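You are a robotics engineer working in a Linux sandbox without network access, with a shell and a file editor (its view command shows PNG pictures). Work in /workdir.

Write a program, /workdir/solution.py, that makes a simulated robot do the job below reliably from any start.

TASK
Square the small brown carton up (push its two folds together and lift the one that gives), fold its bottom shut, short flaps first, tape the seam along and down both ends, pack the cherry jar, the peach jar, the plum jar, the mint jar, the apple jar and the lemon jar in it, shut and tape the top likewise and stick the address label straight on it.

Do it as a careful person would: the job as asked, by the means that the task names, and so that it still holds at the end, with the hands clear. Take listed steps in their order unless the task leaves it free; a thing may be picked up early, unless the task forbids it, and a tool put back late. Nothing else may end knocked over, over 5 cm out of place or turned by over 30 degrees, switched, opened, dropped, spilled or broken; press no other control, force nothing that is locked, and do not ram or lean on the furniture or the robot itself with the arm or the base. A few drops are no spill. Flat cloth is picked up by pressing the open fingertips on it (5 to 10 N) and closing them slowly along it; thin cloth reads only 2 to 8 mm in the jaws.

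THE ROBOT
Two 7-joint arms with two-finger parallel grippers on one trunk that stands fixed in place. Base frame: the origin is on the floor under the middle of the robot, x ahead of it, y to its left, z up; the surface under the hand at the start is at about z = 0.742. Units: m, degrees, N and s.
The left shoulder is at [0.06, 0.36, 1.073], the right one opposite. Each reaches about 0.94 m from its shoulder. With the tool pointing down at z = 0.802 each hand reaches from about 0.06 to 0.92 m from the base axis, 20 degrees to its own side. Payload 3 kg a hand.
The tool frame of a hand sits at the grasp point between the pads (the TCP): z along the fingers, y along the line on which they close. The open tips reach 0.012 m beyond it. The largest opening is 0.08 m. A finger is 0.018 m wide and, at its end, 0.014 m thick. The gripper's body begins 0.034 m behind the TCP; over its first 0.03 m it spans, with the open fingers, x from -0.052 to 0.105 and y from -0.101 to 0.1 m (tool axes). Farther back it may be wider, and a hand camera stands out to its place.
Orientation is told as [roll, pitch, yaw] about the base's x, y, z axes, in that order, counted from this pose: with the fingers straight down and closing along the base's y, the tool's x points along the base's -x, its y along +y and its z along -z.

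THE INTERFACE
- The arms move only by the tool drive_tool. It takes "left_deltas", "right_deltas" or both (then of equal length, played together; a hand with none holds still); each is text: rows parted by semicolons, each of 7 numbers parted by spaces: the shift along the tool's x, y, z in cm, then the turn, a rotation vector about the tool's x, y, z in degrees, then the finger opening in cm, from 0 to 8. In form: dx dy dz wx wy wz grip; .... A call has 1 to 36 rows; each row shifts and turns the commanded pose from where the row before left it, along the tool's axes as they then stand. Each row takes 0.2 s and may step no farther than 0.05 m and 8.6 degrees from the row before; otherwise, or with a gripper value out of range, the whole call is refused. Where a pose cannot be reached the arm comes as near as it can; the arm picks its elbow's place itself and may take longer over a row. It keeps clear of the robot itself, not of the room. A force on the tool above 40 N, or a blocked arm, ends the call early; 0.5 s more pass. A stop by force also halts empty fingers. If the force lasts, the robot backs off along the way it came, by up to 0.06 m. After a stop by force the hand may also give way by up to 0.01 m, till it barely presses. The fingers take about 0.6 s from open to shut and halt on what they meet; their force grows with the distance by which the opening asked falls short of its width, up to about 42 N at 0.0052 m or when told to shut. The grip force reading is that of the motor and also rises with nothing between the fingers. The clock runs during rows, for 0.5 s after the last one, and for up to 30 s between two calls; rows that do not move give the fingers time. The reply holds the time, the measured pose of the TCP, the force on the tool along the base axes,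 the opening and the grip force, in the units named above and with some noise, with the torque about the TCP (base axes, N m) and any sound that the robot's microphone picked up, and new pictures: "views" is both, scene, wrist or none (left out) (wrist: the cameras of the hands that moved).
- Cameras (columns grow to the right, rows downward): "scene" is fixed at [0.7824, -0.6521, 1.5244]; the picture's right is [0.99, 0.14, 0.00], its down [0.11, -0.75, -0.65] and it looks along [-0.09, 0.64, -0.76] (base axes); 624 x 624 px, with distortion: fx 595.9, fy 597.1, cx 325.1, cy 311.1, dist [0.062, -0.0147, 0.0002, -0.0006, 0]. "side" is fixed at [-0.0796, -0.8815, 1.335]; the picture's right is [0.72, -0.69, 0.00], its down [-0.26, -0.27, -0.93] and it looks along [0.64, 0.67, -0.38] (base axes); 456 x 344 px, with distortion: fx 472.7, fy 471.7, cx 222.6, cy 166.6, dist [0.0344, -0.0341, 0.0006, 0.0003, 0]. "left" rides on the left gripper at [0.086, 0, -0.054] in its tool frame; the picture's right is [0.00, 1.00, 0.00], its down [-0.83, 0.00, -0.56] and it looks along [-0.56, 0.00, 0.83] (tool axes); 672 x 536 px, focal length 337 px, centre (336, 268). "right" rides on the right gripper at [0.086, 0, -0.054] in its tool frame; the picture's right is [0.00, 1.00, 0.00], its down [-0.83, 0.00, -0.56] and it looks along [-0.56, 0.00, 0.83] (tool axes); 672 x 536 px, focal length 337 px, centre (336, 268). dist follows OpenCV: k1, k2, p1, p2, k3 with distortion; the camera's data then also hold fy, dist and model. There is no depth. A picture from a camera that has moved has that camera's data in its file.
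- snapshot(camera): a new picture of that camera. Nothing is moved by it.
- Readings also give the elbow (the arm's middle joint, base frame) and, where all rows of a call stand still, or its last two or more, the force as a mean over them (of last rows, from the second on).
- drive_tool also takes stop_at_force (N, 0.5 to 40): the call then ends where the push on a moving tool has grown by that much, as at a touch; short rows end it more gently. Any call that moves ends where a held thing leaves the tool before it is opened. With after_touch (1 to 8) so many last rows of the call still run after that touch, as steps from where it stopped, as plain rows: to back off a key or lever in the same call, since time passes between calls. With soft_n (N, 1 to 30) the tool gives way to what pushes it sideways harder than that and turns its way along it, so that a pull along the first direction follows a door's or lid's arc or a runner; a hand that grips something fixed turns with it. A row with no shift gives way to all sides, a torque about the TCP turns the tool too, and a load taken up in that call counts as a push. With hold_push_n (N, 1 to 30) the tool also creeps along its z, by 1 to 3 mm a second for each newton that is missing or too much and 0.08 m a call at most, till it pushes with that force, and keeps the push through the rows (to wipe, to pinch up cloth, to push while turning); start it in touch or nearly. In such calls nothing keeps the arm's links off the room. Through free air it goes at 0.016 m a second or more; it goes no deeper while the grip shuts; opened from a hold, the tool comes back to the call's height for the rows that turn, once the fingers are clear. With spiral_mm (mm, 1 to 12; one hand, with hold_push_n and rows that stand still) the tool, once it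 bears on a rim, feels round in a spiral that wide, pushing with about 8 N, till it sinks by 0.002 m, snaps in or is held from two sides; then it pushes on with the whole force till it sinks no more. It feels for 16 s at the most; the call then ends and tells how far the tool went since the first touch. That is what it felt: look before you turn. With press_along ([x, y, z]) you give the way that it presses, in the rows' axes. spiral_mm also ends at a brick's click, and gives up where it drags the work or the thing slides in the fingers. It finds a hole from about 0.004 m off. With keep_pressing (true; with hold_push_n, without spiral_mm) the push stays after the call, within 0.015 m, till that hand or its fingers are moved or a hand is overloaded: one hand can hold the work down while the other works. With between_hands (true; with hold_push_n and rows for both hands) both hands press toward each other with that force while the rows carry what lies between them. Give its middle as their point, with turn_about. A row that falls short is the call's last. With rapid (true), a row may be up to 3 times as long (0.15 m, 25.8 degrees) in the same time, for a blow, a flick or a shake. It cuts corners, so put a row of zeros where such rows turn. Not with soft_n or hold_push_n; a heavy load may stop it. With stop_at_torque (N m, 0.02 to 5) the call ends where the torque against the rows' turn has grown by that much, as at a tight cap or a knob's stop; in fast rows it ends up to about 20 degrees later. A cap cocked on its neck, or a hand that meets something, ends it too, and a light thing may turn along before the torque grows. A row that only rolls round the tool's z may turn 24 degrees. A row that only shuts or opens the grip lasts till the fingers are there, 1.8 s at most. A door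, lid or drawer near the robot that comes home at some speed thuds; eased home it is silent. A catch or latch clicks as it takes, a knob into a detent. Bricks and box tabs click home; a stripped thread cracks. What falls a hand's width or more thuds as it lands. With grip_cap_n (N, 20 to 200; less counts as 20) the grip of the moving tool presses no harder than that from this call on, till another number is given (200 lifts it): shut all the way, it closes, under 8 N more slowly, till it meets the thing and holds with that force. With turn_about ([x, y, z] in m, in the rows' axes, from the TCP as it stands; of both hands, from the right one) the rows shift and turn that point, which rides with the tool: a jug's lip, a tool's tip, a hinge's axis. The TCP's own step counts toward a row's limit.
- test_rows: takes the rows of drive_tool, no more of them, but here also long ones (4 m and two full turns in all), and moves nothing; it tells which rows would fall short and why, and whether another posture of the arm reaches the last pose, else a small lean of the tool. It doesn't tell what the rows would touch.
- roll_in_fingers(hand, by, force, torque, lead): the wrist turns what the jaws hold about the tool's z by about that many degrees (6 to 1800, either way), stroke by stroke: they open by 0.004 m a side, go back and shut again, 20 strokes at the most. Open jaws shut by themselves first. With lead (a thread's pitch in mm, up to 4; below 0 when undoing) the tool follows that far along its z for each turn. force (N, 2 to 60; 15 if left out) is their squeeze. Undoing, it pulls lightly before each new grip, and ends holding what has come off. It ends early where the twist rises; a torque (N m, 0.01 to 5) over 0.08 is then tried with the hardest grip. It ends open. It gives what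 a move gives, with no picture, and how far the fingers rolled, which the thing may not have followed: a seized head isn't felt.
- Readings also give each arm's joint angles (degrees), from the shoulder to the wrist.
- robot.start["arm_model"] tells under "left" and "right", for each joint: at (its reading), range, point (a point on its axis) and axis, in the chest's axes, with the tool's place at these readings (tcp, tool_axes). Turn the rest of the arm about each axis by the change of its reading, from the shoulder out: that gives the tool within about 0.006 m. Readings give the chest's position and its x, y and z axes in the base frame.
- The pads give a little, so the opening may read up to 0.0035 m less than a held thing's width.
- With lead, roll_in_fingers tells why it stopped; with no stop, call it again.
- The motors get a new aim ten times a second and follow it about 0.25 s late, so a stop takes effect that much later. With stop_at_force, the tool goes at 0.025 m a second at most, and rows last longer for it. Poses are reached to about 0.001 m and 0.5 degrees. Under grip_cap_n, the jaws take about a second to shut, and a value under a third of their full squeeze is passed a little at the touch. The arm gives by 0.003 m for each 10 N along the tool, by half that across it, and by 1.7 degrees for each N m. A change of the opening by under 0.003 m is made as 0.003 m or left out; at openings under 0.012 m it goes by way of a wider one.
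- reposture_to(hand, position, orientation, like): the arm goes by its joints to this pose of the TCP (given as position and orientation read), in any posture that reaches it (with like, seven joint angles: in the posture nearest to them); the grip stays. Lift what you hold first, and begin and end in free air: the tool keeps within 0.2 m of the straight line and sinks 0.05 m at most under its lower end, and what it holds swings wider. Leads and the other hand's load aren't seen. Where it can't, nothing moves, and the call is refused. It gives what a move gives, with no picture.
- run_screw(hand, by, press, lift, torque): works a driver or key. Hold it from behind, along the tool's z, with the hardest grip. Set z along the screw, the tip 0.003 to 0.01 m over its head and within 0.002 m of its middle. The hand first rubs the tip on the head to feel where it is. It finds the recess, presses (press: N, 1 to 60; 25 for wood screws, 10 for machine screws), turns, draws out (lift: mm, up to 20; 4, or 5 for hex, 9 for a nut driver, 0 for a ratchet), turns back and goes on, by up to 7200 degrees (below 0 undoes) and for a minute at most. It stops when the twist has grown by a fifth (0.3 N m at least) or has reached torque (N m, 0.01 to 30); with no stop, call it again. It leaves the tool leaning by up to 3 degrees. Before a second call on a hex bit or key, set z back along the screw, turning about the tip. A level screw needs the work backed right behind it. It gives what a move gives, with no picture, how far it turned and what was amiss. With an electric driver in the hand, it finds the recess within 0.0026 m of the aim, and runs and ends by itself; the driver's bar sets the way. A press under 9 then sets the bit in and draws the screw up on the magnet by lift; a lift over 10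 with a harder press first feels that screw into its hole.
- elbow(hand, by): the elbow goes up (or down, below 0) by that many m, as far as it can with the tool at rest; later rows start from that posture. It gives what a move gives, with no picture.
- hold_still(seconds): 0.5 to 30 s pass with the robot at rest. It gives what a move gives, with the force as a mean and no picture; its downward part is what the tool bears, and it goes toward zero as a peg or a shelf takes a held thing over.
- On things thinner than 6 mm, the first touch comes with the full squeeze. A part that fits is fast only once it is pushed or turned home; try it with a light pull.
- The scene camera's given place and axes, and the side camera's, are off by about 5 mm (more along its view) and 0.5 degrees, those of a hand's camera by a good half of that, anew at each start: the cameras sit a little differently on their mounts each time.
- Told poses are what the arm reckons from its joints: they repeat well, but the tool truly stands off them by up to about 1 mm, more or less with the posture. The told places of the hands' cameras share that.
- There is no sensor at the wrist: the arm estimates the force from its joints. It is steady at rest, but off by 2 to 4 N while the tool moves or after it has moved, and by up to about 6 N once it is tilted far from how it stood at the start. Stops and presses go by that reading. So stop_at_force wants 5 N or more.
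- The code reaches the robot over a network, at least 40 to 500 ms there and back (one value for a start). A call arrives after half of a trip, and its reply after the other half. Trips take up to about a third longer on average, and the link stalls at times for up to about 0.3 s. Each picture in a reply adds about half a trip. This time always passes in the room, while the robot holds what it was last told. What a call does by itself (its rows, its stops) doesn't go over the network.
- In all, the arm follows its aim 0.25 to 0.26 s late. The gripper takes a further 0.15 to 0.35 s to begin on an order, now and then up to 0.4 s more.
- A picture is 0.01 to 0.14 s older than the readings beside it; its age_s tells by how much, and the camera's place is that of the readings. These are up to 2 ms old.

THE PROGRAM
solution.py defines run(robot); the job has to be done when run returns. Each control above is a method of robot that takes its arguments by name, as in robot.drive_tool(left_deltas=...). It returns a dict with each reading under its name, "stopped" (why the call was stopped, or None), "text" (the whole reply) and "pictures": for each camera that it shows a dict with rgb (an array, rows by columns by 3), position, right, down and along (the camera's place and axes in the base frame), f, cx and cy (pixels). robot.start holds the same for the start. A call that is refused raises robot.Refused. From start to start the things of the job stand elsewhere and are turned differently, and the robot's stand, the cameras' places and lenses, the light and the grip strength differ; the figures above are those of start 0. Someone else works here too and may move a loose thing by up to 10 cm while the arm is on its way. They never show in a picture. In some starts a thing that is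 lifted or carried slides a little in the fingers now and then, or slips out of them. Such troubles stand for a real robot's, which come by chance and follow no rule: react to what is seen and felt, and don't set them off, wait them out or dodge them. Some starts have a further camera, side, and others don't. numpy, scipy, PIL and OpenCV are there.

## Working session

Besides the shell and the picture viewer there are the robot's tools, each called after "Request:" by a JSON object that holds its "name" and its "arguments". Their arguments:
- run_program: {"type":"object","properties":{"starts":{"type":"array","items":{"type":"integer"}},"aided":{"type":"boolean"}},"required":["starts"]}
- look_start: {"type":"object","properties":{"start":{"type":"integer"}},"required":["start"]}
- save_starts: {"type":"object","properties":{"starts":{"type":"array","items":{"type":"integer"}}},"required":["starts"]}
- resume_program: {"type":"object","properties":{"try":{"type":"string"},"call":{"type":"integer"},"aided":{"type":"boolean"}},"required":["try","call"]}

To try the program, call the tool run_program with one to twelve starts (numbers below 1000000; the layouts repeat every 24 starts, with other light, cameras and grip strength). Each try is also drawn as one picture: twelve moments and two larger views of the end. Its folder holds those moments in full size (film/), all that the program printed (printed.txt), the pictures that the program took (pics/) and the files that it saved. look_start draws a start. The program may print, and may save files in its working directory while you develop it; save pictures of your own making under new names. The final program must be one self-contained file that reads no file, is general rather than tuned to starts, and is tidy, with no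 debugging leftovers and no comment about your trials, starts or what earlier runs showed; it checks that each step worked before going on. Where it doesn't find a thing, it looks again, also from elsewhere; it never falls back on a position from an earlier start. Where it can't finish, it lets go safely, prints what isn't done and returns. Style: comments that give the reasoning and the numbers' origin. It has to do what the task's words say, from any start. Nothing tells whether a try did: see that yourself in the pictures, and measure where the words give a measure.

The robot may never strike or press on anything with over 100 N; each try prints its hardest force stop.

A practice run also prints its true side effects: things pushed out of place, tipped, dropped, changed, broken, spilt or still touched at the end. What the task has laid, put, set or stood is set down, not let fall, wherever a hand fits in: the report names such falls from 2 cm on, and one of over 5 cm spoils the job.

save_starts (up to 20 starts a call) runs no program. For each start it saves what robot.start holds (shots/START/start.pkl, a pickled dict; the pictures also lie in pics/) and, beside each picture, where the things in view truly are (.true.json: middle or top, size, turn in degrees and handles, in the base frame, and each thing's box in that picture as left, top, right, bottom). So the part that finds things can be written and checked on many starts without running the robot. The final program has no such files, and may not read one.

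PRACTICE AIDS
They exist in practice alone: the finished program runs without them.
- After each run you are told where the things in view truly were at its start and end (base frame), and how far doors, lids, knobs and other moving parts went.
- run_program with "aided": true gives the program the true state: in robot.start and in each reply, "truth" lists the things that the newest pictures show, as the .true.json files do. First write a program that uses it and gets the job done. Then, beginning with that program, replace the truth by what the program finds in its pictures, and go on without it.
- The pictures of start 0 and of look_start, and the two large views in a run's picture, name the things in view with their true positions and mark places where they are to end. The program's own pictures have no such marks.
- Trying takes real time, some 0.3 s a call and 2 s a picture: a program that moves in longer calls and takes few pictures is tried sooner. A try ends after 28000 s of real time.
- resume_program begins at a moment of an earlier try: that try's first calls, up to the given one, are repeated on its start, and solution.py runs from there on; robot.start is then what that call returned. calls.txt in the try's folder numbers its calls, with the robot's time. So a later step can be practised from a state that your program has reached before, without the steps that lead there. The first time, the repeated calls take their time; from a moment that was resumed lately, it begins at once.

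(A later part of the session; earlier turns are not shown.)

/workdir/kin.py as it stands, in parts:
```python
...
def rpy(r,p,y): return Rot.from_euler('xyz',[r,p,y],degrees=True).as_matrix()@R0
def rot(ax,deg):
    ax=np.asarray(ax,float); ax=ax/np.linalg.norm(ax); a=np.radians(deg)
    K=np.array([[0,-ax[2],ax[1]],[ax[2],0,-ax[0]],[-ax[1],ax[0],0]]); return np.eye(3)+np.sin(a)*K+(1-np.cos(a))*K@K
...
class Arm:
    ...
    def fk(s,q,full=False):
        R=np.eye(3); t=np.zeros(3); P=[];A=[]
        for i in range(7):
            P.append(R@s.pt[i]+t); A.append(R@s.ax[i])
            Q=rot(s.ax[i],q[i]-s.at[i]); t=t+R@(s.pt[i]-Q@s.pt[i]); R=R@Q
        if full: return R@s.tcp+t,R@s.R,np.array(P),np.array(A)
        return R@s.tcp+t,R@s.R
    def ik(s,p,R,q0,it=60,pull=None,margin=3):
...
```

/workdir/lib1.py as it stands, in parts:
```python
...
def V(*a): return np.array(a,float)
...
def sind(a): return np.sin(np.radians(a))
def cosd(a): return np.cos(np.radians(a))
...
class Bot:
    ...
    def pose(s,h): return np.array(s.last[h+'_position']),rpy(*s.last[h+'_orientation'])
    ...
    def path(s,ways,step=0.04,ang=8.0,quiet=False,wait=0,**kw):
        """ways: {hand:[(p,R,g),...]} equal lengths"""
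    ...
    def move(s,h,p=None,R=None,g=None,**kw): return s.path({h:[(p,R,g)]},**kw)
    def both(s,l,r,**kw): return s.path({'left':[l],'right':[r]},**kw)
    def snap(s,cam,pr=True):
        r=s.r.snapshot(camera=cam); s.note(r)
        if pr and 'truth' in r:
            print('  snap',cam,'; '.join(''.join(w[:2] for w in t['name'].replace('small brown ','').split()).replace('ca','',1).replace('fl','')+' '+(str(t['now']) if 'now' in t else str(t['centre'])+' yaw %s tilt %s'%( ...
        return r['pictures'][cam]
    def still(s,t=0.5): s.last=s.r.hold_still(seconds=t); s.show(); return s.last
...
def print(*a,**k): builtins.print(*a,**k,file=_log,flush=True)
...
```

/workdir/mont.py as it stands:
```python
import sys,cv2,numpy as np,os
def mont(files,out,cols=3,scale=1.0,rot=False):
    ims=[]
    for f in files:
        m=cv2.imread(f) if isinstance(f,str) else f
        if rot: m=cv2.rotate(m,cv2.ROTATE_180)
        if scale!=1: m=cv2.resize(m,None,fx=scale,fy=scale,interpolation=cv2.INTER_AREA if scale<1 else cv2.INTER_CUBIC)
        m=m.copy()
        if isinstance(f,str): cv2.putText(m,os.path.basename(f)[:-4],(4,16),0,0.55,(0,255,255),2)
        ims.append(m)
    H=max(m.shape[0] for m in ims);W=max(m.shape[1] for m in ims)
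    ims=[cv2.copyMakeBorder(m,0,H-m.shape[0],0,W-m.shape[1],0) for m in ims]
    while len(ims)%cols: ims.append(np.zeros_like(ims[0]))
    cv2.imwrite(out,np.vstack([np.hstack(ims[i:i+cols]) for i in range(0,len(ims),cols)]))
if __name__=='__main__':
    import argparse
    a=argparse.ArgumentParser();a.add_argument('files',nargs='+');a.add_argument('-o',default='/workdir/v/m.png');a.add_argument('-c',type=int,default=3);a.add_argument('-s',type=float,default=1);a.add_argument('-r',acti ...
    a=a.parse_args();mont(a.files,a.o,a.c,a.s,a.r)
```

```bash
cd /workdir; W=130 ./lg
```

```text
/workdir/runs/017_start0
   l [0.679, 0.1587, 0.7567] [-0.5, -6.6, -89.5] F [-0.8, 23.5, 1.3] T [-0.02, 0.08, 0.1] g 0.0 31.9 [-3, 48, 21, 102, -16, 32, -6
   r [0.6787, -0.1721, 0.769] [8.8, 0.1, -0.6] F [-0.4, -21.5, -0.7] T [-0.37, -0.04, -0.02] g 0.08 0.6 [9, 43, 7, 105, 8, 31, 8] 
   tips [0.679  0.1484 0.7458] [ 0.6783 -0.2098  0.751 ] [ 0.6791 -0.1307  0.7633]
   l [0.6785, 0.1599, 0.7565] [-0.4, -6.9, -89.8] F [0.1, 13.8, -0.1] T [-0.1, 0.09, 0.16] g 0.0 32.2 [-3, 47, 21, 102, -16, 32, -
   r [0.6785, -0.1629, 0.8166] [9.2, 0.0, -0.3] F [0.4, -10.0, -0.5] T [-0.21, 0.06, 0.03] g 0.08 0.2 [9, 37, 8, 106, 8, 35, 9]  
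   tips [0.6785 0.1495 0.7457] [ 0.6783 -0.2005  0.7984] [ 0.6787 -0.1215  0.8111]
  snap left  [0.678, 0.044, 0.744] yaw -90.0 tilt 0; riwa 20.5; bawa 159.5; lewa 20.5; rito 0.0; ribo 0.0; bato 0.0; babo 0.0
   l [0.6774, 0.1633, 0.7574] [-0.2, -21.1, -89.9] F [-1.3, 7.6, -1.9] T [0.07, -0.08, 0.35] g 0.0 32.0 [-17, 51, 33, 106, -9, 27,
   r [0.6787, -0.1004, 0.8911] [8.9, 0.0, -0.3] F [-1.2, -9.0, 7.0] T [-0.42, 0.06, -0.03] g 0.08 0.2 [14, 32, 8, 102, 6, 43, 17] 
   tips [0.6774 0.1506 0.7494] [ 0.6785 -0.1381  0.8731] [ 0.6789 -0.059   0.8854]
  snap left  [0.677, 0.045, 0.746] yaw -90.0 tilt 1; bawa 120.3; lewa 59.7; riwa 59.7; bato 0.0; babo 0.0; leto 0.0; lebo 0.3
   l [0.6774, 0.1638, 0.7576] [-0.5, -26.1, -89.5] F [-0.2, 8.3, -2.3] T [-0.15, -0.04, 0.17] g 0.0 32.2 [-22, 54, 37, 106, -7, 26
   r [0.6791, -0.0567, 0.9088] [8.3, -0.3, -0.5] F [-4.2, -5.2, 19.0] T [-1.12, 0.07, -0.01] g 0.08 0.2 [18, 33, 8, 97, 4, 46, 22]
   tips [0.6774 0.1504 0.7508] [ 0.6789 -0.0945  0.8912] [ 0.6795 -0.0154  0.9027]
  snap left  [0.678, 0.044, 0.747] yaw -90.0 tilt 2; bawa 101.4; lewa 78.7; riwa 78.6; bato 0.0; babo 0.0; leto 0.0; lebo 0.3
  snap scene  [0.678, 0.044, 0.747] yaw -90.0 tilt 2; bawa 101.4; lewa 78.7; riwa 78.6; bato 0.0; babo 0.0; leto 0.0; lebo 0.3
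   l [0.6767, 0.1902, 0.778] [-0.4, -26.2, -89.7] F [1.4, -0.2, -1.0] T [0.17, 0.24, 0.1] g 0.0 32.1 [-26, 51, 39, 108, -6, 28, -8
  snap left  [0.678, 0.049, 0.744] yaw -90.0 tilt 0; lewa 75.2; bawa 104.8; riwa 75.2; lebo 0.3; leto 0.0; bato 0.0; babo 0.0
   l [0.6761, 0.2021, 0.8169] [-0.2, -26.4, -90.5] F [1.0, 1.7, 0.2] T [-0.09, 0.04, -0.04] g 0.0 32.4 [-28, 45, 40, 110, -1, 31, 
  snap left  [0.679, 0.12, 0.744] yaw -91.0 tilt 0; lewa 26.5; lebo 0.4; leto 0.0; bawa 153.5; riwa 26.5; bato 0.0; babo 0.1; frbo
   r [0.6776, 0.005, 0.9077] [-4.9, -0.3, -0.2] F [-0.3, 3.6, -3.1] T [-0.41, 0.04, -0.03] g 0.08 0.0 [30, 41, 2, 82, -7, 60, 35] 
   tips [0.676  0.1887 0.8101] [ 0.6775 -0.0359  0.8992] [0.6778 0.0438 0.8923]
  snap left  [0.679, 0.12, 0.744] yaw -91.0 tilt 0; lewa 26.5; lebo 0.4; bawa 153.5; leto 0.0; bato 0.0; babo 0.1; frbo 0.1; frto 
   r [0.6769, 0.0542, 0.8923] [-4.9, -0.3, -0.2] F [-1.2, 2.1, -1.8] T [-0.28, 0.0, -0.01] g 0.08 0.1 [33, 48, 3, 72, -7, 63, 38] 
   tips [0.676  0.1887 0.8101] [0.6768 0.0133 0.8838] [0.6771 0.093  0.8769]
  snap left  [0.679, 0.12, 0.744] yaw -91.0 tilt 0; lewa 26.5; lebo 0.4; leto 0.0; bawa 153.5; babo 0.1; bato 0.0; frbo 0.1; frto 
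   r [0.6775, 0.0861, 0.8683] [-4.8, -0.1, -0.1] F [-2.3, -2.4, 0.5] T [0.12, -0.2, 0.04] g 0.08 0.1 [35, 55, 3, 63, -7, 65, 40]  
   tips [0.6763 0.1908 0.8095] [0.6774 0.0452 0.8597] [0.6776 0.125  0.853 ]
  snap left  [0.679, 0.12, 0.744] yaw -91.0 tilt 0; lewa 26.5; lebo 0.4; leto 0.0; bawa 153.5; frbo 0.1; babo 0.1; frto 0.0; bato 
  snap scene  [0.679, 0.12, 0.744] yaw -91.0 tilt 0; lewa 26.5; lebo 0.4; leto 0.0; bawa 153.5; frbo 0.1; babo 0.1; frto 0.0; bato
   r [0.677, -0.0227, 0.913] [1.6, -0.3, -0.1] F [-0.6, 2.4, -0.4] T [-0.24, 0.0, 0.08] g 0.08 0.0 [25, 36, 5, 90, -2, 53, 30]  
  snap left  [0.679, 0.12, 0.744] yaw -91.0 tilt 0; lewa 26.5; lebo 0.4; bawa 153.5; leto 0.0; bato 0.0; babo 0.1; frbo 0.1; riwa 
   r [0.6766, -0.022, 0.9623] [1.5, 0.0, -0.1] F [0.9, 2.4, -3.9] T [-0.26, 0.14, 0.04] g 0.08 0.0 [24, 33, 5, 88, -2, 58, 30]  
  snap left  [0.679, 0.12, 0.744] yaw -91.0 tilt 0; lewa 26.5; lebo 0.4; leto 0.0; frbo 0.1; frto 0.0; bawa 153.5; bato 0.0; babo 
   l [0.6765, 0.2019, 0.817] [-0.2, -26.3, -90.5] F [0.7, 0.7, -0.3] T [0.08, 0.07, 0.22] g 0.0 31.1 [-28, 45, 40, 110, -1, 31, -8
   r [0.6767, -0.0221, 0.9625] [1.5, 0.0, -0.1] F [0.5, 2.3, -3.7] T [-0.25, 0.09, 0.02] g 0.08 0.1 [24, 33, 5, 88, -2, 58, 29]  
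  snap left  [0.679, 0.12, 0.744] yaw -91.0 tilt 0; lewa 26.5; lebo 0.4; leto 0.0; frbo 0.1; frto 0.0; bawa 153.5; bato 0.0; babo 
```

```bash
cd /workdir; sed -n 17,22p runs/017_start0/log.txt | cut -c90-500; python3 mont.py runs/017_start0/pics/*scene.png -c 2 -s 0.9
```

```text
 g 0.0 32.1 [-26, 51, 39, 108, -6, 28, -84]  
bo 0.3; leto 0.0; bato 0.0; babo 0.0
4] g 0.0 32.4 [-28, 45, 40, 110, -1, 31, -87] stopped in row 3 (left hand): the arm was blocked (forearm on something outside); the commanded pose is now the measured one 
53.5; riwa 26.5; bato 0.0; babo 0.1; frbo 0.1
] g 0.08 0.0 [30, 41, 2, 82, -7, 60, 35]  
```

View /workdir/v/m.png

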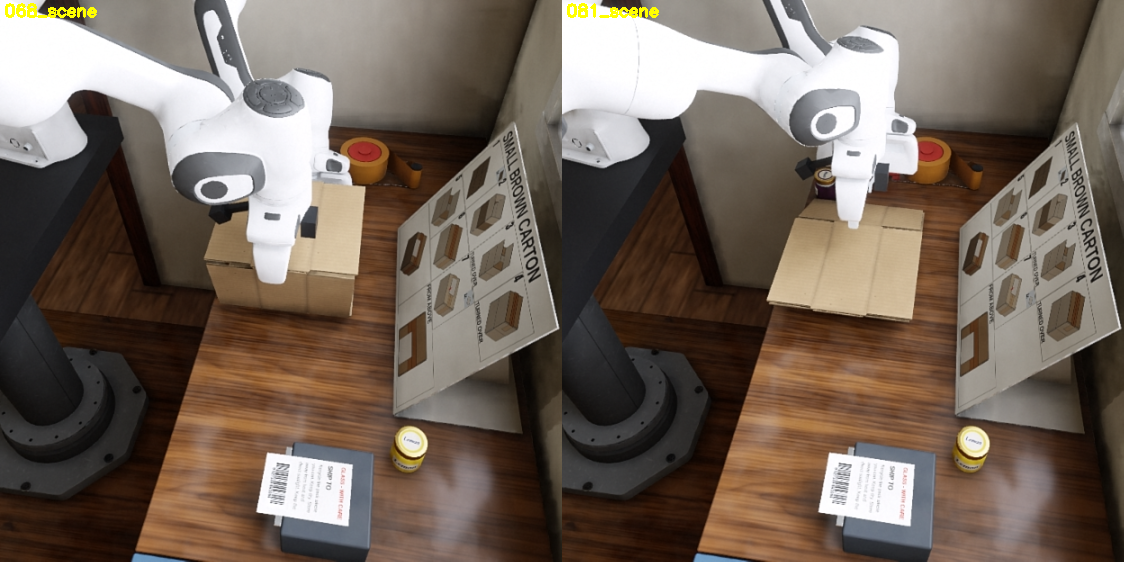

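```bash
cd /workdir
python3 -c "
from kin import *
L=Arm('left'); print(L.fk([-28,45,40,110,-1,31,-87],True)[2]); print(L.fk([-26,51,39,108,-6,28,-84],True)[2][3])"
cat > solution.py <<'EOF'
import sys; sys.path.insert(0,'/workdir')
from lib1 import *
def run(robot):
    b=Bot(robot)
    c=V(0.677,0.045,0.744); yaw=0
    Rc=rot(Z,yaw); a=Rc@Y; e=Rc@X
    tip=V(-0.009,0,0.012); hook=V(0,-0.04,0.012); pad=V(0,0.04,0.012)
    def L(d,h,lean=7): 
        RL=rot(e,-lean)@Rc@rpy(0,0,-90)
        t=c+a*(0.105-d); t[2]=h; return (t-RL@tip,RL,0)
    def R(d,h,lean=15,pt=hook): 
        RR=rot(e,lean)@Rc@rpy(0,0,0)
        t=c-a*(0.255-d); t[2]=h; return (t-RR@pt,RR,8)
    def tips(): print('   tips',b.pose('left')[0]+b.pose('left')[1]@tip,*[b.pose('right')[0]+b.pose('right')[1]@q for q in (hook,pad)])
    b.both(L(-0.015,0.80),R(-0.015,0.80),quiet=True)
    hl,hr=0.7447,0.7505
    b.both(L(-0.015,hl),R(-0.015,hr),step=0.02,wait=1,quiet=True)
    b.both(L(0.012,hl),R(0.012,hr),step=0.005,wait=1); tips()
    def at(ph,off=0):
        pre=np.interp(ph,[2,8,20,40,120],[0.012,0.012,0.006,0.002,0.002])
        low=np.interp(ph,[20,60,90],[0,0.004,0.006])
        back=max(0,0.037-0.057/np.tan(np.radians(ph)))
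        return (L(pre-back,0.7447), R(pre+0.15*(1-cosd(ph))-np.interp(ph,[10,90],[0,0.003])-off,0.7453+0.15*sind(ph)-low))
    def go(p0,p1):
        w=[at(p) for p in np.arange(p0,p1+0.1,2)]
        b.path({'left':[x[0] for x in w],'right':[x[1] for x in w]},step=0.01,wait=1); tips(); b.snap('right')
    def back(p1):
        w=[at(p,0.008) for p in np.arange(p1,25,-3)]
        b.path({'left':[x[0] for x in w],'right':[x[1] for x in w]},step=0.02,wait=1); tips(); print('RELEASED'); b.snap('right')
    go(4,20); 
    if b.T['carton left wall']['now']<10: return
    go(22,60); go(62,92); back(92)
    go(26,92); b.still(20); b.snap('right'); back(92)
    go(26,100); back(100)
EOF
```

```text
[[0.0599     0.3601     1.0729    ]
 [0.0599     0.3601     1.0729    ]
 [0.25718163 0.46500412 1.2963321 ]
 [0.32152347 0.43918043 1.2516401 ]
 [0.5913873  0.29946591 1.00280633]
 [0.5913873  0.29946591 1.00280633]
 [0.67993097 0.24744541 0.90980124]]
[0.33962701 0.43879949 1.22192276]
```

Request:
{"name": "resume_program", "arguments": {"try": "011_start0", "call": 41, "aided": true}}

```text
start 0: the program ran to its end; ended at 141 s after 22 calls; force stops 0; side effects: gift carton left is still touched; picture: runs/018_start0/film.png
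truly, at the start (base frame, m): small brown carton middle [0.71, 0.045, 0.744], turned -90.0 degrees; cherry jar middle [0.645, 0.215, 0.77], turned -105.0 degrees; small brown carton inside top [0.67, 0.045, 0.82], turned -90.0 degrees; peach jar middle [0.736, 0.18, 0.77], turned -87.0 degrees; plum jar middle [0.809, 0.215, 0.77], turned -91.0 degrees; mint jar middle [0.636, -0.4, 0.77], turned -87.0 degrees; apple jar middle [0.667, -0.257, 0.77], turned -166.0 degrees; lemon jar middle [0.897, -0.303, 0.77], turned -11.0 degrees; address label middle [0.76, -0.395, 0.817], turned -90.0 degrees; small brown carton left bottom flap middle [0.63, 0.075, 0.75], turned to 0.0 degrees (shut 90.0, open 0.0); small brown carton front bottom flap middle [0.626, 0.045, 0.744], turned to 0.0 degrees (shut 90.0, open 0.0); small brown carton right bottom flap middle [0.63, -0.135, 0.746], turned to -0.0 degrees (shut 90.0, open 0.0); small brown carton back bottom flap middle [0.626, -0.105, 0.753], turned to 0.0 degrees (shut 90.0, open 0.0); small brown carton left wall middle [0.71, 0.075, 0.75], turned to 2.0 degrees (shut 90.0, open 0.0); label feeder middle [0.786, -0.395, 0.779], turned -90.0 degrees; small brown carton right wall middle [0.71, -0.135, 0.746], turned to 2.0 degrees (shut 90.0, open 0.0)
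truly, at the end (base frame, m): small brown carton middle [0.676, 0.04, 0.744], turned -90.0 degrees; cherry jar middle [0.584, 0.4, 0.77], turned -105.0 degrees; small brown carton inside top [0.636, 0.039, 0.82], turned -90.0 degrees; peach jar middle [0.661, 0.41, 0.77], turned -117.0 degrees; plum jar middle [0.585, 0.252, 0.77], turned -91.0 degrees; mint jar middle [0.681, -0.55, 0.77], turned -87.0 degrees; apple jar middle [0.6, -0.55, 0.77], turned -166.0 degrees; lemon jar middle [0.897, -0.303, 0.77], turned -11.0 degrees; address label middle [0.76, -0.395, 0.817], turned -90.0 degrees; small brown carton right wall middle [0.676, -0.128, 0.787], turned to 35.0 degrees (shut 90.0, open 0.0); small brown carton back wall middle [0.676, -0.083, 0.834], turned to 145.0 degrees (shut 90.0, open 0.0); small brown carton left wall middle [0.675, 0.084, 0.79], turned to 35.0 degrees (shut 90.0, open 0.0); small brown carton right bottom flap middle [0.597, -0.128, 0.787], turned to 0.0 degrees (shut 90.0, open 0.0); small brown carton right top flap middle [0.756, -0.127, 0.787], turned to 0.0 degrees (shut 90.0, open 0.0); small brown carton left top flap middle [0.755, 0.085, 0.79], turned to 0.0 degrees (shut 90.0, open 0.0); small brown carton left bottom flap middle [0.596, 0.084, 0.79], turned to 0.3 degrees (shut 90.0, open 0.0)
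truly, parts that move: small brown carton left bottom flap turns from 90 (shut) to 0 (open) degrees: 0 at the start, 0 to 0.3 on the way, 0.3 at the end; small brown carton front bottom flap turns from 90 (shut) to 0 (open) degrees: 0 at the start, 0 to 0 on the way, 0 at the end; small brown carton right bottom flap turns from 90 (shut) to 0 (open) degrees: -0 at the start, -0 to -0 on the way, 0 at the end; small brown carton back bottom flap turns from 90 (shut) to 0 (open) degrees: 0 at the start, 0 to 0 on the way, 0 at the end; small brown carton left wall turns from 90 (shut) to 0 (open) degrees: 2 at the start, 2 to 107 on the way, 35 at the end; small brown carton right wall turns from 90 (shut) to 0 (open) degrees: 2 at the start, 2 to 107 on the way, 35 at the end; small brown carton back wall turns from 90 (shut) to 0 (open) degrees: 178 at the start, 73 to 178 on the way, 145 at the end; small brown carton left top flap turns from 90 (shut) to 0 (open) degrees: 0 at the start, 0 to 0 on the way, 0 at the end
```

```bash
cd /workdir; W=130 ./lg
```

```text
/workdir/runs/018_start0
   l [0.6786, 0.159, 0.7554] [-0.2, -6.3, -89.3] F [-0.2, 23.4, -1.6] T [-0.09, 0.1, 0.17] g 0.0 31.9 [-2, 47, 20, 102, -16, 32, -
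   r [0.6791, -0.1738, 0.7721] [13.7, 0.2, -0.4] F [0.1, -21.2, -1.2] T [-0.42, 0.03, 0.04] g 0.08 0.6 [5, 43, 11, 106, 12, 30, 3]
   tips [0.6787 0.1487 0.7445] [ 0.6788 -0.2098  0.751 ] [ 0.6794 -0.1321  0.7699]
   l [0.6776, 0.1592, 0.7551] [-0.2, -6.6, -89.5] F [-0.5, 12.6, -2.1] T [-0.2, 0.1, 0.2] g 0.0 32.2 [-3, 47, 21, 103, -16, 32, -6
   r [0.6785, -0.1654, 0.8191] [14.2, 0.1, -0.2] F [0.3, -9.5, -0.6] T [-0.17, 0.08, 0.03] g 0.08 0.1 [5, 37, 12, 107, 12, 34, 4] 
   tips [0.6776 0.1489 0.7442] [ 0.6783 -0.2012  0.7977] [ 0.6786 -0.1237  0.8173]
  snap right  [0.676, 0.044, 0.744] yaw -90.0 tilt 0; riwa 20.2; bawa 159.8; lewa 20.2; rito 0.0; ribo 0.0; bato 0.0; babo 0.0
   l [0.6775, 0.1641, 0.7557] [0.0, -7.1, -89.7] F [-0.4, 3.8, -0.8] T [-0.3, 0.04, 0.26] g 0.0 32.0 [-4, 47, 21, 103, -16, 31, -6
   r [0.6773, -0.1009, 0.8945] [14.4, 0.0, 0.0] F [-0.8, -4.9, -0.7] T [-0.14, -0.07, -0.06] g 0.08 0.2 [10, 32, 12, 104, 11, 41, 
   tips [0.6776 0.1537 0.7449] [ 0.6773 -0.1367  0.8729] [ 0.6773 -0.0592  0.8928]
  snap right  [0.676, 0.047, 0.744] yaw -90.0 tilt 0; bawa 121.7; lewa 58.3; riwa 58.3; leto 0.0; bato 0.0; lebo 0.3; babo 0.0
   l [0.6784, 0.2011, 0.7588] [0.1, -8.0, -89.5] F [0.6, 7.1, 2.5] T [-0.44, -0.01, 0.24] g 0.0 31.7 [-8, 46, 22, 106, -15, 30, -6
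   r [0.6776, -0.022, 0.9174] [13.8, -0.1, -0.2] F [-4.3, -5.3, 10.1] T [-0.56, -0.15, -0.14] g 0.08 0.0 [16, 34, 12, 95, 8, 45, 2
   tips [0.6785 0.1905 0.7482] [ 0.6775 -0.058   0.8962] [0.6777 0.0197 0.9153]
  snap right  [0.676, 0.049, 0.744] yaw -90.0 tilt 0; bawa 90.9; lewa 89.1; riwa 89.1; leto 0.0; bato 0.0; babo 0.0; lebo 0.3
   l [0.677, 0.156, 0.7555] [-0.1, -6.9, -89.8] F [-0.5, 4.8, -0.2] T [-0.12, -0.1, 0.19] g 0.0 32.4 [-3, 47, 21, 103, -16, 31, -6
   r [0.677, -0.1636, 0.8329] [14.7, 0.0, 0.0] F [0.0, -1.0, -0.6] T [-0.17, 0.09, 0.01] g 0.08 0.0 [4, 35, 12, 108, 13, 35, 3]  
   tips [0.677  0.1456 0.7447] [ 0.677  -0.1992  0.8111] [ 0.677  -0.1219  0.8314]
RELEASED
  snap right  [0.675, 0.04, 0.744] yaw -90.0 tilt 0; riwa 26.6; bawa 153.4; lewa 26.7; rito 0.0; ribo 0.0; bato 0.0; babo 0.0
   l [0.6779, 0.1999, 0.7567] [0.1, -7.9, -89.6] F [-0.4, 7.0, 2.2] T [-0.26, -0.07, 0.0] g 0.0 31.8 [-8, 46, 22, 106, -16, 30, -6
   r [0.6776, -0.021, 0.9175] [14.0, -0.1, -0.1] F [-1.8, -3.6, 7.5] T [-0.59, -0.05, 0.07] g 0.08 0.1 [16, 34, 12, 95, 8, 45, 20]
   tips [0.678  0.1893 0.7461] [ 0.6776 -0.0569  0.8962] [0.6777 0.0207 0.9155]
  snap right  [0.676, 0.046, 0.744] yaw -90.0 tilt 0; bawa 89.3; lewa 90.7; riwa 90.7; bato 0.0; leto 0.0; babo 0.0; lebo 0.3
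   l [0.678, 0.1997, 0.7566] [0.1, -7.8, -89.7] F [-0.7, 5.6, 2.4] T [-0.19, -0.06, -0.01] g 0.0 31.9 [-8, 46, 22, 106, -16, 30, -
   r [0.6777, -0.0208, 0.9175] [14.1, -0.2, 0.0] F [-1.0, -3.1, 7.4] T [-0.56, -0.07, 0.07] g 0.08 0.2 [16, 34, 12, 95, 8, 45, 20]
  snap right  [0.676, 0.045, 0.744] yaw -90.0 tilt 0; bawa 88.8; lewa 91.2; riwa 91.2; bato 0.0; leto 0.0; babo 0.0; lebo 0.3
   l [0.6767, 0.1551, 0.7553] [-0.1, -7.0, -89.8] F [-1.1, 2.4, 0.5] T [-0.14, 0.07, 0.18] g 0.0 31.8 [-3, 48, 21, 103, -16, 31, -
   r [0.6769, -0.1627, 0.8323] [14.9, 0.0, 0.1] F [-1.5, -1.2, -0.1] T [0.14, -0.15, -0.11] g 0.08 0.1 [4, 35, 12, 108, 13, 35, 3]
   tips [0.6767 0.1447 0.7445] [ 0.677  -0.1983  0.8104] [ 0.6768 -0.121   0.831 ]
RELEASED
  snap right  [0.675, 0.039, 0.744] yaw -90.0 tilt 0; riwa 32.9; bawa 147.1; lewa 32.9; rito 0.0; ribo 0.0; leto 0.0; bato 0.0
   l [0.6771, 0.2067, 0.7554] [-0.1, -8.0, -89.6] F [-1.5, 1.0, 2.1] T [-0.41, 0.11, 0.09] g 0.0 32.1 [-9, 46, 22, 106, -16, 30, -
   r [0.6773, -0.0011, 0.9091] [14.5, 0.0, 0.0] F [-1.7, -7.5, 0.3] T [-0.06, -0.14, 0.04] g 0.08 0.0 [18, 37, 12, 93, 8, 44, 22] 
   tips [0.6772 0.1961 0.7448] [ 0.6773 -0.0368  0.8875] [0.6773 0.0406 0.9075]
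  snap right  [0.676, 0.031, 0.748] yaw -89.0 tilt 1; bawa 73.0; lewa 107.0; riwa 107.0; bato 0.0; leto 0.0; babo 0.0; lebo 0.3
   l [0.6775, 0.156, 0.755] [-0.1, -6.9, -89.8] F [-0.5, 5.4, 1.6] T [-0.31, 0.23, 0.15] g 0.0 32.0 [-3, 48, 21, 103, -16, 31, -64
   r [0.6764, -0.1611, 0.8368] [14.9, 0.0, 0.1] F [-1.3, 0.6, -0.8] T [-0.08, -0.08, 0.04] g 0.08 0.0 [5, 35, 12, 108, 14, 35, 3] 
   tips [0.6775 0.1456 0.7442] [ 0.6765 -0.1967  0.8149] [ 0.6763 -0.1194  0.8355]
RELEASED
  snap right  [0.676, 0.04, 0.744] yaw -90.0 tilt 0; riwa 35.0; bawa 145.0; lewa 35.0; ribo 0.0; rito 0.0; leto 0.0; lebo 0.3
```

```bash
cd /workdir; tail -3 runs/018_start0/calls.txt; grep -n "snapshot" runs/018_start0/calls.txt | tail -10 | tr '\n' ';'
cat > solution.py <<'EOF'
import sys; sys.path.insert(0,'/workdir')
from lib1 import *
def run(robot):
    b=Bot(robot)
    b.both((b.cmd['left'][0]+Y*0.015,None,None),(b.cmd['right'][0]+V(0,-0.03,0.03),None,None),step=0.005)
    b.both((b.cmd['left'][0]+Z*0.1,None,None),(b.cmd['right'][0]+V(0,-0.03,0.1),None,None))
    b.snap('right'); b.still(20); b.snap('right')
EOF
```

```text
61 134.5 s snapshot
62 140.4 s drive_tool
63 140.5 s snapshot
41:41 66.8 s snapshot;46:46 76.2 s snapshot;48:48 81.2 s snapshot;50:50 85.4 s snapshot;52:52 91.0 s snapshot;54:54 98.9 s snapshot;56:56 119.7 s snapshot;58:58 125.3 s snapshot;61:61 134.5 s snapshot;63:63 140.5 s snapshot;
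```

Request:
{"name": "resume_program", "arguments": {"try": "018_start0", "call": 62, "aided": true}}

```text
start 0: the program ran to its end; ended at 165 s after 5 calls; force stops 0; side effects: none; picture: runs/019_start0/film.png
truly, at the start (base frame, m): small brown carton middle [0.71, 0.045, 0.744], turned -90.0 degrees; cherry jar middle [0.645, 0.215, 0.77], turned -105.0 degrees; small brown carton inside top [0.67, 0.045, 0.82], turned -90.0 degrees; peach jar middle [0.736, 0.18, 0.77], turned -87.0 degrees; plum jar middle [0.809, 0.215, 0.77], turned -91.0 degrees; mint jar middle [0.636, -0.4, 0.77], turned -87.0 degrees; apple jar middle [0.667, -0.257, 0.77], turned -166.0 degrees; lemon jar middle [0.897, -0.303, 0.77], turned -11.0 degrees; address label middle [0.76, -0.395, 0.817], turned -90.0 degrees; small brown carton left bottom flap middle [0.63, 0.075, 0.75], turned to 0.0 degrees (shut 90.0, open 0.0); small brown carton front bottom flap middle [0.626, 0.045, 0.744], turned to 0.0 degrees (shut 90.0, open 0.0); small brown carton right bottom flap middle [0.63, -0.135, 0.746], turned to -0.0 degrees (shut 90.0, open 0.0); small brown carton back bottom flap middle [0.626, -0.105, 0.753], turned to 0.0 degrees (shut 90.0, open 0.0); small brown carton left wall middle [0.71, 0.075, 0.75], turned to 2.0 degrees (shut 90.0, open 0.0); label feeder middle [0.786, -0.395, 0.779], turned -90.0 degrees; small brown carton right wall middle [0.71, -0.135, 0.746], turned to 2.0 degrees (shut 90.0, open 0.0)
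truly, at the end (base frame, m): small brown carton middle [0.676, 0.04, 0.744], turned -90.0 degrees; cherry jar middle [0.584, 0.4, 0.77], turned -105.0 degrees; small brown carton inside top [0.636, 0.039, 0.82], turned -90.0 degrees; peach jar middle [0.661, 0.41, 0.77], turned -117.0 degrees; plum jar middle [0.585, 0.252, 0.77], turned -91.0 degrees; mint jar middle [0.681, -0.55, 0.77], turned -87.0 degrees; apple jar middle [0.6, -0.55, 0.77], turned -166.0 degrees; lemon jar middle [0.897, -0.303, 0.77], turned -11.0 degrees; address label middle [0.76, -0.395, 0.817], turned -90.0 degrees; small brown carton left wall middle [0.676, 0.084, 0.79], turned to 35.0 degrees (shut 90.0, open 0.0); small brown carton left top flap middle [0.755, 0.085, 0.79], turned to 0.0 degrees (shut 90.0, open 0.0); small brown carton left bottom flap middle [0.596, 0.084, 0.79], turned to 0.3 degrees (shut 90.0, open 0.0); small brown carton front top flap middle [0.76, 0.04, 0.744], turned to 0.0 degrees (shut 90.0, open 0.0); small brown carton front bottom flap middle [0.592, 0.039, 0.744], turned to 0.1 degrees (shut 90.0, open 0.0); small brown carton back wall middle [0.676, -0.083, 0.834], turned to 145.0 degrees (shut 90.0, open 0.0); small brown carton right wall middle [0.676, -0.128, 0.787], turned to 35.0 degrees (shut 90.0, open 0.0)
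truly, parts that move: small brown carton left bottom flap turns from 90 (shut) to 0 (open) degrees: 0 at the start, 0 to 0.3 on the way, 0.3 at the end; small brown carton front bottom flap turns from 90 (shut) to 0 (open) degrees: 0 at the start, 0 to 0.1 on the way, 0.1 at the end; small brown carton right bottom flap turns from 90 (shut) to 0 (open) degrees: -0 at the start, -0 to -0 on the way, 0 at the end; small brown carton back bottom flap turns from 90 (shut) to 0 (open) degrees: 0 at the start, 0 to 0 on the way, 0 at the end; small brown carton left wall turns from 90 (shut) to 0 (open) degrees: 2 at the start, 2 to 107 on the way, 35 at the end; small brown carton right wall turns from 90 (shut) to 0 (open) degrees: 2 at the start, 2 to 107 on the way, 35 at the end; small brown carton back wall turns from 90 (shut) to 0 (open) degrees: 178 at the start, 73 to 178 on the way, 145 at the end; small brown carton left top flap turns from 90 (shut) to 0 (open) degrees: 0 at the start, 0 to 0 on the way, 0 at the end
```

```bash
cd /workdir; W=130 ./lg
```

```text
/workdir/runs/019_start0
   l [0.6769, 0.1703, 0.7552] [-0.1, -7.0, -89.8] F [-1.1, -3.9, 2.7] T [0.13, 0.19, 0.21] g 0.0 31.7 [-4, 47, 21, 104, -16, 31, -
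   r [0.6768, -0.1916, 0.8677] [14.9, 0.0, 0.0] F [-1.3, 1.1, -3.4] T [-0.02, -0.04, -0.1] g 0.08 0.1 [2, 30, 12, 110, 14, 38, 1] 
   l [0.6768, 0.1715, 0.8538] [-0.1, -6.9, -89.8] F [0.3, 0.8, -0.5] T [-0.11, 0.11, 0.17] g 0.0 32.1 [-8, 35, 26, 107, -12, 39, -
   r [0.6771, -0.2212, 0.9672] [14.9, 0.0, 0.0] F [-1.2, 0.3, -2.1] T [-0.03, 0.02, -0.04] g 0.08 0.0 [-1, 20, 11, 109, 14, 50, 1]
  snap right  [0.676, 0.04, 0.744] yaw -90.0 tilt 0; lewa 35.0; leto 0.0; lebo 0.3; frto 0.0; frbo 0.1; bawa 145.0; riwa 35.0
   l [0.6768, 0.1711, 0.8537] [-0.1, -7.0, -89.8] F [0.2, 0.7, -0.4] T [-0.09, 0.07, 0.15] g 0.0 32.0 [-8, 36, 26, 107, -12, 39, -
   r [0.6771, -0.2213, 0.9672] [14.9, 0.0, 0.0] F [-0.9, -0.1, -1.6] T [-0.01, 0.04, -0.08] g 0.08 0.1 [-1, 20, 11, 109, 14, 50, 1
  snap right  [0.676, 0.04, 0.744] yaw -90.0 tilt 0; lewa 35.0; leto 0.0; lebo 0.3; frto 0.0; frbo 0.1; bawa 145.0; riwa 35.0
```

```bash
cd /workdir
tail -2 runs/019_start0/calls.txt
cat > /tmp/k2.py <<'EOF'
import sys; sys.path.insert(0,'/workdir')
from kin import *
L,Rr=Arm('left'),Arm('right')
def follow(A,q,poses,W=None):
    q=np.array(q,float); p0,R0_=A.fk(q)
    for p,R in poses:
        rv=Rot.from_matrix(R@R0_.T).as_rotvec()
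        for t in np.linspace(0,1,21)[1:]:
            q,ok=A.ik(p0+(np.array(p)-p0)*t,Rot.from_rotvec(rv*t).as_matrix()@R0_,q)
        p0,R0_=np.array(p),R; print(np.round(q).astype(int),ok)
follow(L,[-3,47,21,103,-16,32,-65],[([0.6776, 0.1619, 0.7561],rpy(-0.1,-11.6,-89.7)),([0.6772, 0.1642, 0.7573],rpy(0,-25.9,-89.8)),([0.6761, 0.2021, 0.8169],rpy(0,-26.4,-90))])
print('real [-8, 48, 25, 104, -14, 29, -69] [-22, 54, 37, 106, -7, 26, -82] [-28, 45, 40, 110, -1, 31, -87]')
follow(Rr,[5, 43, 11, 106, 12, 30, 3],[([0.6773, -0.1009, 0.8945],rpy(14.4,0,0)),([0.6776, -0.022, 0.9174],rpy(14,0,0))])
print('real [10, 32, 12, 104, 11, 41, ] [16, 34, 12, 95, 8, 45, 20]')
follow(L,L.at,[([0.5286, 0.0837, 0.8103],rpy(0,0,-35))]); print('real (other path) [19, 26, 11, 128, -9, 27, 2]')
EOF
python3 /tmp/k2.py
```

```text
66 164.8 s hold_still
67 164.9 s snapshot
[ -8  48  24 104 -13  29 -69] True
[-22  54  37 106  -7  26 -82] True
[-30  46  42 111  -4  31 -85] True
real [-8, 48, 25, 104, -14, 29, -69] [-22, 54, 37, 106, -7, 26, -82] [-28, 45, 40, 110, -1, 31, -87]
[ 10  31  12 104  11  41  11] True
[17 34 12 95  9 45 20] True
real [10, 32, 12, 104, 11, 41, ] [16, 34, 12, 95, 8, 45, 20]
[ 21  26   9 128  -9  27   2] True
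real (other path) [19, 26, 11, 128, -9, 27, 2]
```

```bash
cd /workdir
cat >> kin.py <<'EOF'
def follow(A,q,poses,n=20,pr=True):
    q=np.array(q,float); p0,Ra=A.fk(q); out=[]
    for p,R in poses:
        rv=Rot.from_matrix(R@Ra.T).as_rotvec(); good=True; ey=[]; mg=99; jump=0
        for t in np.linspace(0,1,n+1)[1:]:
            q1,ok=A.ik(p0+(np.array(p)-p0)*t,Rot.from_rotvec(rv*t).as_matrix()@Ra,q); good&=ok; jump=max(jump,np.abs(q1-q).max()); q=q1
            P=A.fk(q,True)[2]; ey.append(abs(P[2:4,1]).max()); mg=min(mg,np.minimum(q-A.lim[:,0],A.lim[:,1]-q).min()); out.append(q)
        p0,Ra=np.array(p),R
        if pr: print('  ',np.round(q).astype(int),'ok' if good else 'FAIL','elbow',np.round(P[3],2),'max|y| %.2f margin %d jump %d'%(max(ey),mg,jump))
    return out
EOF
cat > /tmp/k2.py <<'EOF'
import sys; sys.path.insert(0,'/workdir')
from kin import *
L,Rr=Arm('left'),Arm('right')
q=[-8, 36, 26, 107, -12, 39, -68]
for psi in (0,15,-15):
  for yaw in (-90,90):
    print('left psi',psi,'yaw',yaw)
    T=lambda a: rot(Y,-a)@rot(X,psi)@rpy(0,0,yaw)
    follow(L,q,[([0.55,0.1,0.95],rpy(0,0,0)),([0.55,-0.02,0.95],T(0)),([0.53,-0.02,0.9],T(45)),([0.52,-0.02,0.834],T(90)),([0.57,-0.02,0.834],T(90)),([0.60,-0.02,0.95],T(45)),([0.70,-0.02,0.97],T(0))])
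q=[-1, 20, 11, 109, 14, 50, 1]
for psi in (-15,25):
  for yaw in (-90,90):
    print('right psi',psi,'yaw',yaw)
    T=lambda a: rot(Y,-a)@rot(X,psi)@rpy(0,0,yaw)
    follow(Rr,q,[([0.55,-0.02,0.95],T(0)),([0.53,-0.02,0.9],T(45)),([0.52,-0.02,0.834],T(90)),([0.57,-0.02,0.834],T(90)),([0.60,-0.02,0.95],T(45)),([0.70,-0.02,0.97],T(0))])
EOF
python3 /tmp/k2.py
```

```text
left psi 0 yaw -90
   [ 13  10  15 125  -4  45  31] ok elbow [0.19 0.31 1.37] max|y| 0.38 margin 49 jump 5
   [ 12  22  28 110 -13  51 -44] ok elbow [0.24 0.28 1.34] max|y| 0.35 margin 49 jump 3
   [ 37  19   4 125 -93  29  34] ok elbow [0.2  0.25 1.34] max|y| 0.33 margin 48 jump 5
   [  53   38    2  127 -125   82   77] ok elbow [0.22 0.15 1.27] max|y| 0.30 margin 39 jump 4
   [  50   41    0  121 -129   78   76] ok elbow [0.23 0.15 1.26] max|y| 0.20 margin 35 jump 0
   [ 33  20   3 117 -82  25  18] ok elbow [0.21 0.25 1.34] max|y| 0.30 margin 35 jump 5
   [ 14  44  24  71 -18  68 -51] ok elbow [0.32 0.26 1.25] max|y| 0.32 margin 54 jump 5
left psi 0 yaw 90
   [ 13  10  15 125  -4  45  31] ok elbow [0.19 0.31 1.37] max|y| 0.38 margin 49 jump 5
   [ 72  24 -37 110  18  52 116] ok elbow [0.17 0.19 1.33] max|y| 0.35 margin 3 jump 16
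   [108  48 -59 132  42  -2 116] ok elbow [0.04 0.09 1.25] max|y| 0.23 margin 3 jump 3
   [114  96 -53 109 103 -30  96] FAIL elbow [-0.    0.05  0.99] max|y| 0.13 margin 3 jump 13
   [106  96 -54 104  96 -30  99] FAIL elbow [0.04 0.04 0.99] max|y| 0.07 margin 3 jump 0
   [102  49 -63 121  47   6 105] FAIL elbow [0.07 0.09 1.25] max|y| 0.13 margin 3 jump 8
   [ 62  53 -51  70  40  74 103] ok elbow [0.25 0.14 1.22] max|y| 0.14 margin 14 jump 4
left psi 15 yaw -90
   [ 13  10  15 125  -4  45  31] ok elbow [0.19 0.31 1.37] max|y| 0.38 margin 49 jump 5
   [ 19  27  25 100 -24  68 -35] ok elbow [0.25 0.26 1.32] max|y| 0.35 margin 50 jump 3
   [ 35  22  12 121 -78  48  24] ok elbow [0.21 0.23 1.34] max|y| 0.31 margin 52 jump 3
   [  53   42    5  119 -108   87   71] ok elbow [0.22 0.14 1.25] max|y| 0.29 margin 48 jump 3
   [  50   45    3  113 -112   83   69] ok elbow [0.24 0.14 1.24] max|y| 0.19 margin 48 jump 0
   [ 32  23  11 112 -73  47  12] ok elbow [0.22 0.24 1.33] max|y| 0.29 margin 52 jump 3
   [ 22  52  21  56 -29  85 -47] ok elbow [0.32 0.22 1.21] max|y| 0.30 margin 47 jump 6
left psi 15 yaw 90
   [ 13  10  15 125  -4  45  31] ok elbow [0.19 0.31 1.37] max|y| 0.38 margin 49 jump 5
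   [ 87  39 -55 100  21  66 116] ok elbow [0.14 0.13 1.29] max|y| 0.35 margin 3 jump 16
   [123  82 -76 123  61  33 116] ok elbow [-0.04  0.05  1.1 ] max|y| 0.16 margin 3 jump 3
   [112  96 -65  95 161 -30  36] FAIL elbow [0.01 0.04 1.01] max|y| 0.11 margin 3 jump 81
   [104  96 -66  87 161 -30  32] FAIL elbow [0.06 0.04 1.01] max|y| 0.07 margin 3 jump 0
   [ 83  52 -47  88 161 -30 -16] FAIL elbow [0.16 0.09 1.22] max|y| 0.11 margin 3 jump 6
   [ 39  40  -6  83 161 -30 -44] FAIL elbow [0.27 0.2  1.26] max|y| 0.23 margin 3 jump 2
left psi -15 yaw -90
   [ 13  10  15 125  -4  45  31] ok elbow [0.19 0.31 1.37] max|y| 0.38 margin 49 jump 5
   [  4  20  33 118   3  37 -57] ok elbow [0.23 0.3  1.35] max|y| 0.35 margin 49 jump 4
   [101  51 -71 134 -42 -30   9] ok elbow [0.09 0.09 1.25] max|y| 0.35 margin 3 jump 14
   [119  96 -55 126  62 -30 -41] FAIL elbow [-0.03  0.06  0.99] max|y| 0.14 margin 3 jump 31
   [110  96 -58 119  57 -30 -42] FAIL elbow [0.02 0.05 1.  ] max|y| 0.08 margin 3 jump 0
   [ 78  30 -46 129 -14 -16 -37] FAIL elbow [0.16 0.17 1.32] max|y| 0.20 margin 3 jump 16
   [ 17  38  15  82   5  54 -65] ok elbow [0.3  0.27 1.27] max|y| 0.31 margin 19 jump 7
left psi -15 yaw 90
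   [ 13  10  15 125  -4  45  31] ok elbow [0.19 0.31 1.37] max|y| 0.38 margin 49 jump 5
   [ 25  17  11 118  15  38 115] ok elbow [0.21 0.27 1.35] max|y| 0.35 margin 4 jump 4
   [ 78  30 -32 137  22 -26 116] ok elbow [0.15 0.15 1.31] max|y| 0.32 margin 3 jump 4
   [119  96 -55 112  90 -30 116] FAIL elbow [-0.03  0.06  0.99] max|y| 0.20 margin 3 jump 5
   [110  96 -58 105  86 -30 116] FAIL elbow [0.02 0.05 1.  ] max|y| 0.08 margin 3 jump 0
   [ 72  28 -34 129  15 -16 115] FAIL elbow [0.17 0.18 1.32] max|y| 0.22 margin 3 jump 6
   [ 33  37  -7  82  21  56 107] ok elbow [0.28 0.23 1.28] max|y| 0.27 margin 3 jump 4
right psi -15 yaw -90
   [ 86  33 -55 107  16  62 116] ok elbow [ 0.14 -0.15  1.31] max|y| 0.36 margin 3 jump 20
   [121  72 -73 130  55  22 116] ok elbow [-0.03 -0.06  1.15] max|y| 0.18 margin 3 jump 3
   [113  96 -64  98 161 -30  37] FAIL elbow [ 0.01 -0.05  1.  ] max|y| 0.11 margin 3 jump 80
   [104  96 -66  91 161 -30  34] FAIL elbow [ 0.06 -0.04  1.01] max|y| 0.07 margin 3 jump 0
   [ 82  50 -48  91 161 -30 -18] FAIL elbow [ 0.16 -0.09  1.24] max|y| 0.12 margin 3 jump 7
   [ 38  39  -6  86 161 -30 -46] FAIL elbow [ 0.27 -0.21  1.27] max|y| 0.24 margin 3 jump 2
right psi -15 yaw 90
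   [ 17  23  23 107 -23  64 -39] ok elbow [ 0.23 -0.27  1.34] max|y| 0.36 margin 64 jump 2
   [ 33  18  11 127 -81  45  25] ok elbow [ 0.2  -0.25  1.35] max|y| 0.33 margin 47 jump 3
   [  50   39    6  125 -111   88   74] ok elbow [ 0.22 -0.15  1.26] max|y| 0.30 margin 45 jump 3
   [  47   42    4  119 -115   84   72] ok elbow [ 0.24 -0.16  1.25] max|y| 0.21 margin 45 jump 0
   [ 29  19  10 118 -76  43  13] ok elbow [ 0.21 -0.26  1.34] max|y| 0.31 margin 49 jump 4
   [ 18  45  20  67 -27  80 -49] ok elbow [ 0.32 -0.25  1.24] max|y| 0.31 margin 53 jump 4
right psi 25 yaw -90
   [ 19  13  13 124  34  34  94] ok elbow [ 0.2  -0.29  1.36] max|y| 0.36 margin 24 jump 4
   [ 45  22  -8 143   2 -30 116] FAIL elbow [ 0.2  -0.23  1.34] max|y| 0.40 margin 3 jump 34
   [112  96 -47 114  82 -30 116] FAIL elbow [-0.   -0.05  0.98] max|y| 0.27 margin 3 jump 9
   [101  96 -48 106  75 -30 116] FAIL elbow [ 0.06 -0.05  0.98] max|y| 0.07 margin 3 jump 0
   [ 29  22   2 135  -2 -27 113] FAIL elbow [ 0.23 -0.26  1.33] max|y| 0.30 margin 3 jump 12
   [ -8  39  40  92  -1  46 113] ok elbow [ 0.31 -0.34  1.28] max|y| 0.39 margin 3 jump 5
right psi 25 yaw 90
   [ -3  16  36 125  24  31 -79] ok elbow [ 0.21 -0.32  1.36] max|y| 0.36 margin 48 jump 4
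   [ 58  21 -24 144  -8 -30 -53] FAIL elbow [ 0.19 -0.22  1.34] max|y| 0.36 margin 3 jump 35
   [128  96 -58 138  39 -30  -4] FAIL elbow [-0.08 -0.07  1.  ] max|y| 0.25 margin 3 jump 30
   [118  96 -63 131  35 -30  -4] FAIL elbow [-0.02 -0.05  1.  ] max|y| 0.11 margin 3 jump 0
   [ 29  22   2 135  -2 -27 -67] FAIL elbow [ 0.23 -0.26  1.33] max|y| 0.30 margin 3 jump 41
   [-12  41  45  92  -6  46 -64] ok elbow [ 0.32 -0.36  1.27] max|y| 0.41 margin 9 jump 5
```

```bash
cd /workdir; cat > solution.py <<'EOF'
import sys; sys.path.insert(0,'/workdir')
from lib1 import *
def run(robot):
    b=Bot(robot)
    T=lambda a,psi=10: rot(Y,-a)@rot(X,psi)@rpy(0,0,-90)
    b.move('right',[0.55,-0.4,1.0],rpy(0,0,0))
    b.path({'left':[([0.58,0.1,0.97],T(0),5),([0.53,-0.02,0.92],T(45),5),([0.52,-0.02,0.834],T(90),5)]})
    b.snap('left')
    b.move('left',[0.572,-0.02,0.834],step=0.02)
    b.move('left',g=0,grip_cap_n=25)
    b.snap('scene')
    b.path({'left':[([0.575,-0.02,0.9],T(85),0),([0.62,-0.02,0.98],T(45),0),([0.70,-0.02,0.99],T(0),0)]},step=0.03,ang=6)
    b.snap('scene'); b.snap('side')
    b.move('left',[0.70,-0.02,0.742+0.243-0.0175],step=0.01,wait=1)
    b.snap('scene')
    b.move('left',g=5)
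    b.move('left',[0.70,-0.02,1.08])
    b.snap('scene'); b.snap('side');b.snap('left')
EOF
```

```text
(no output)
```

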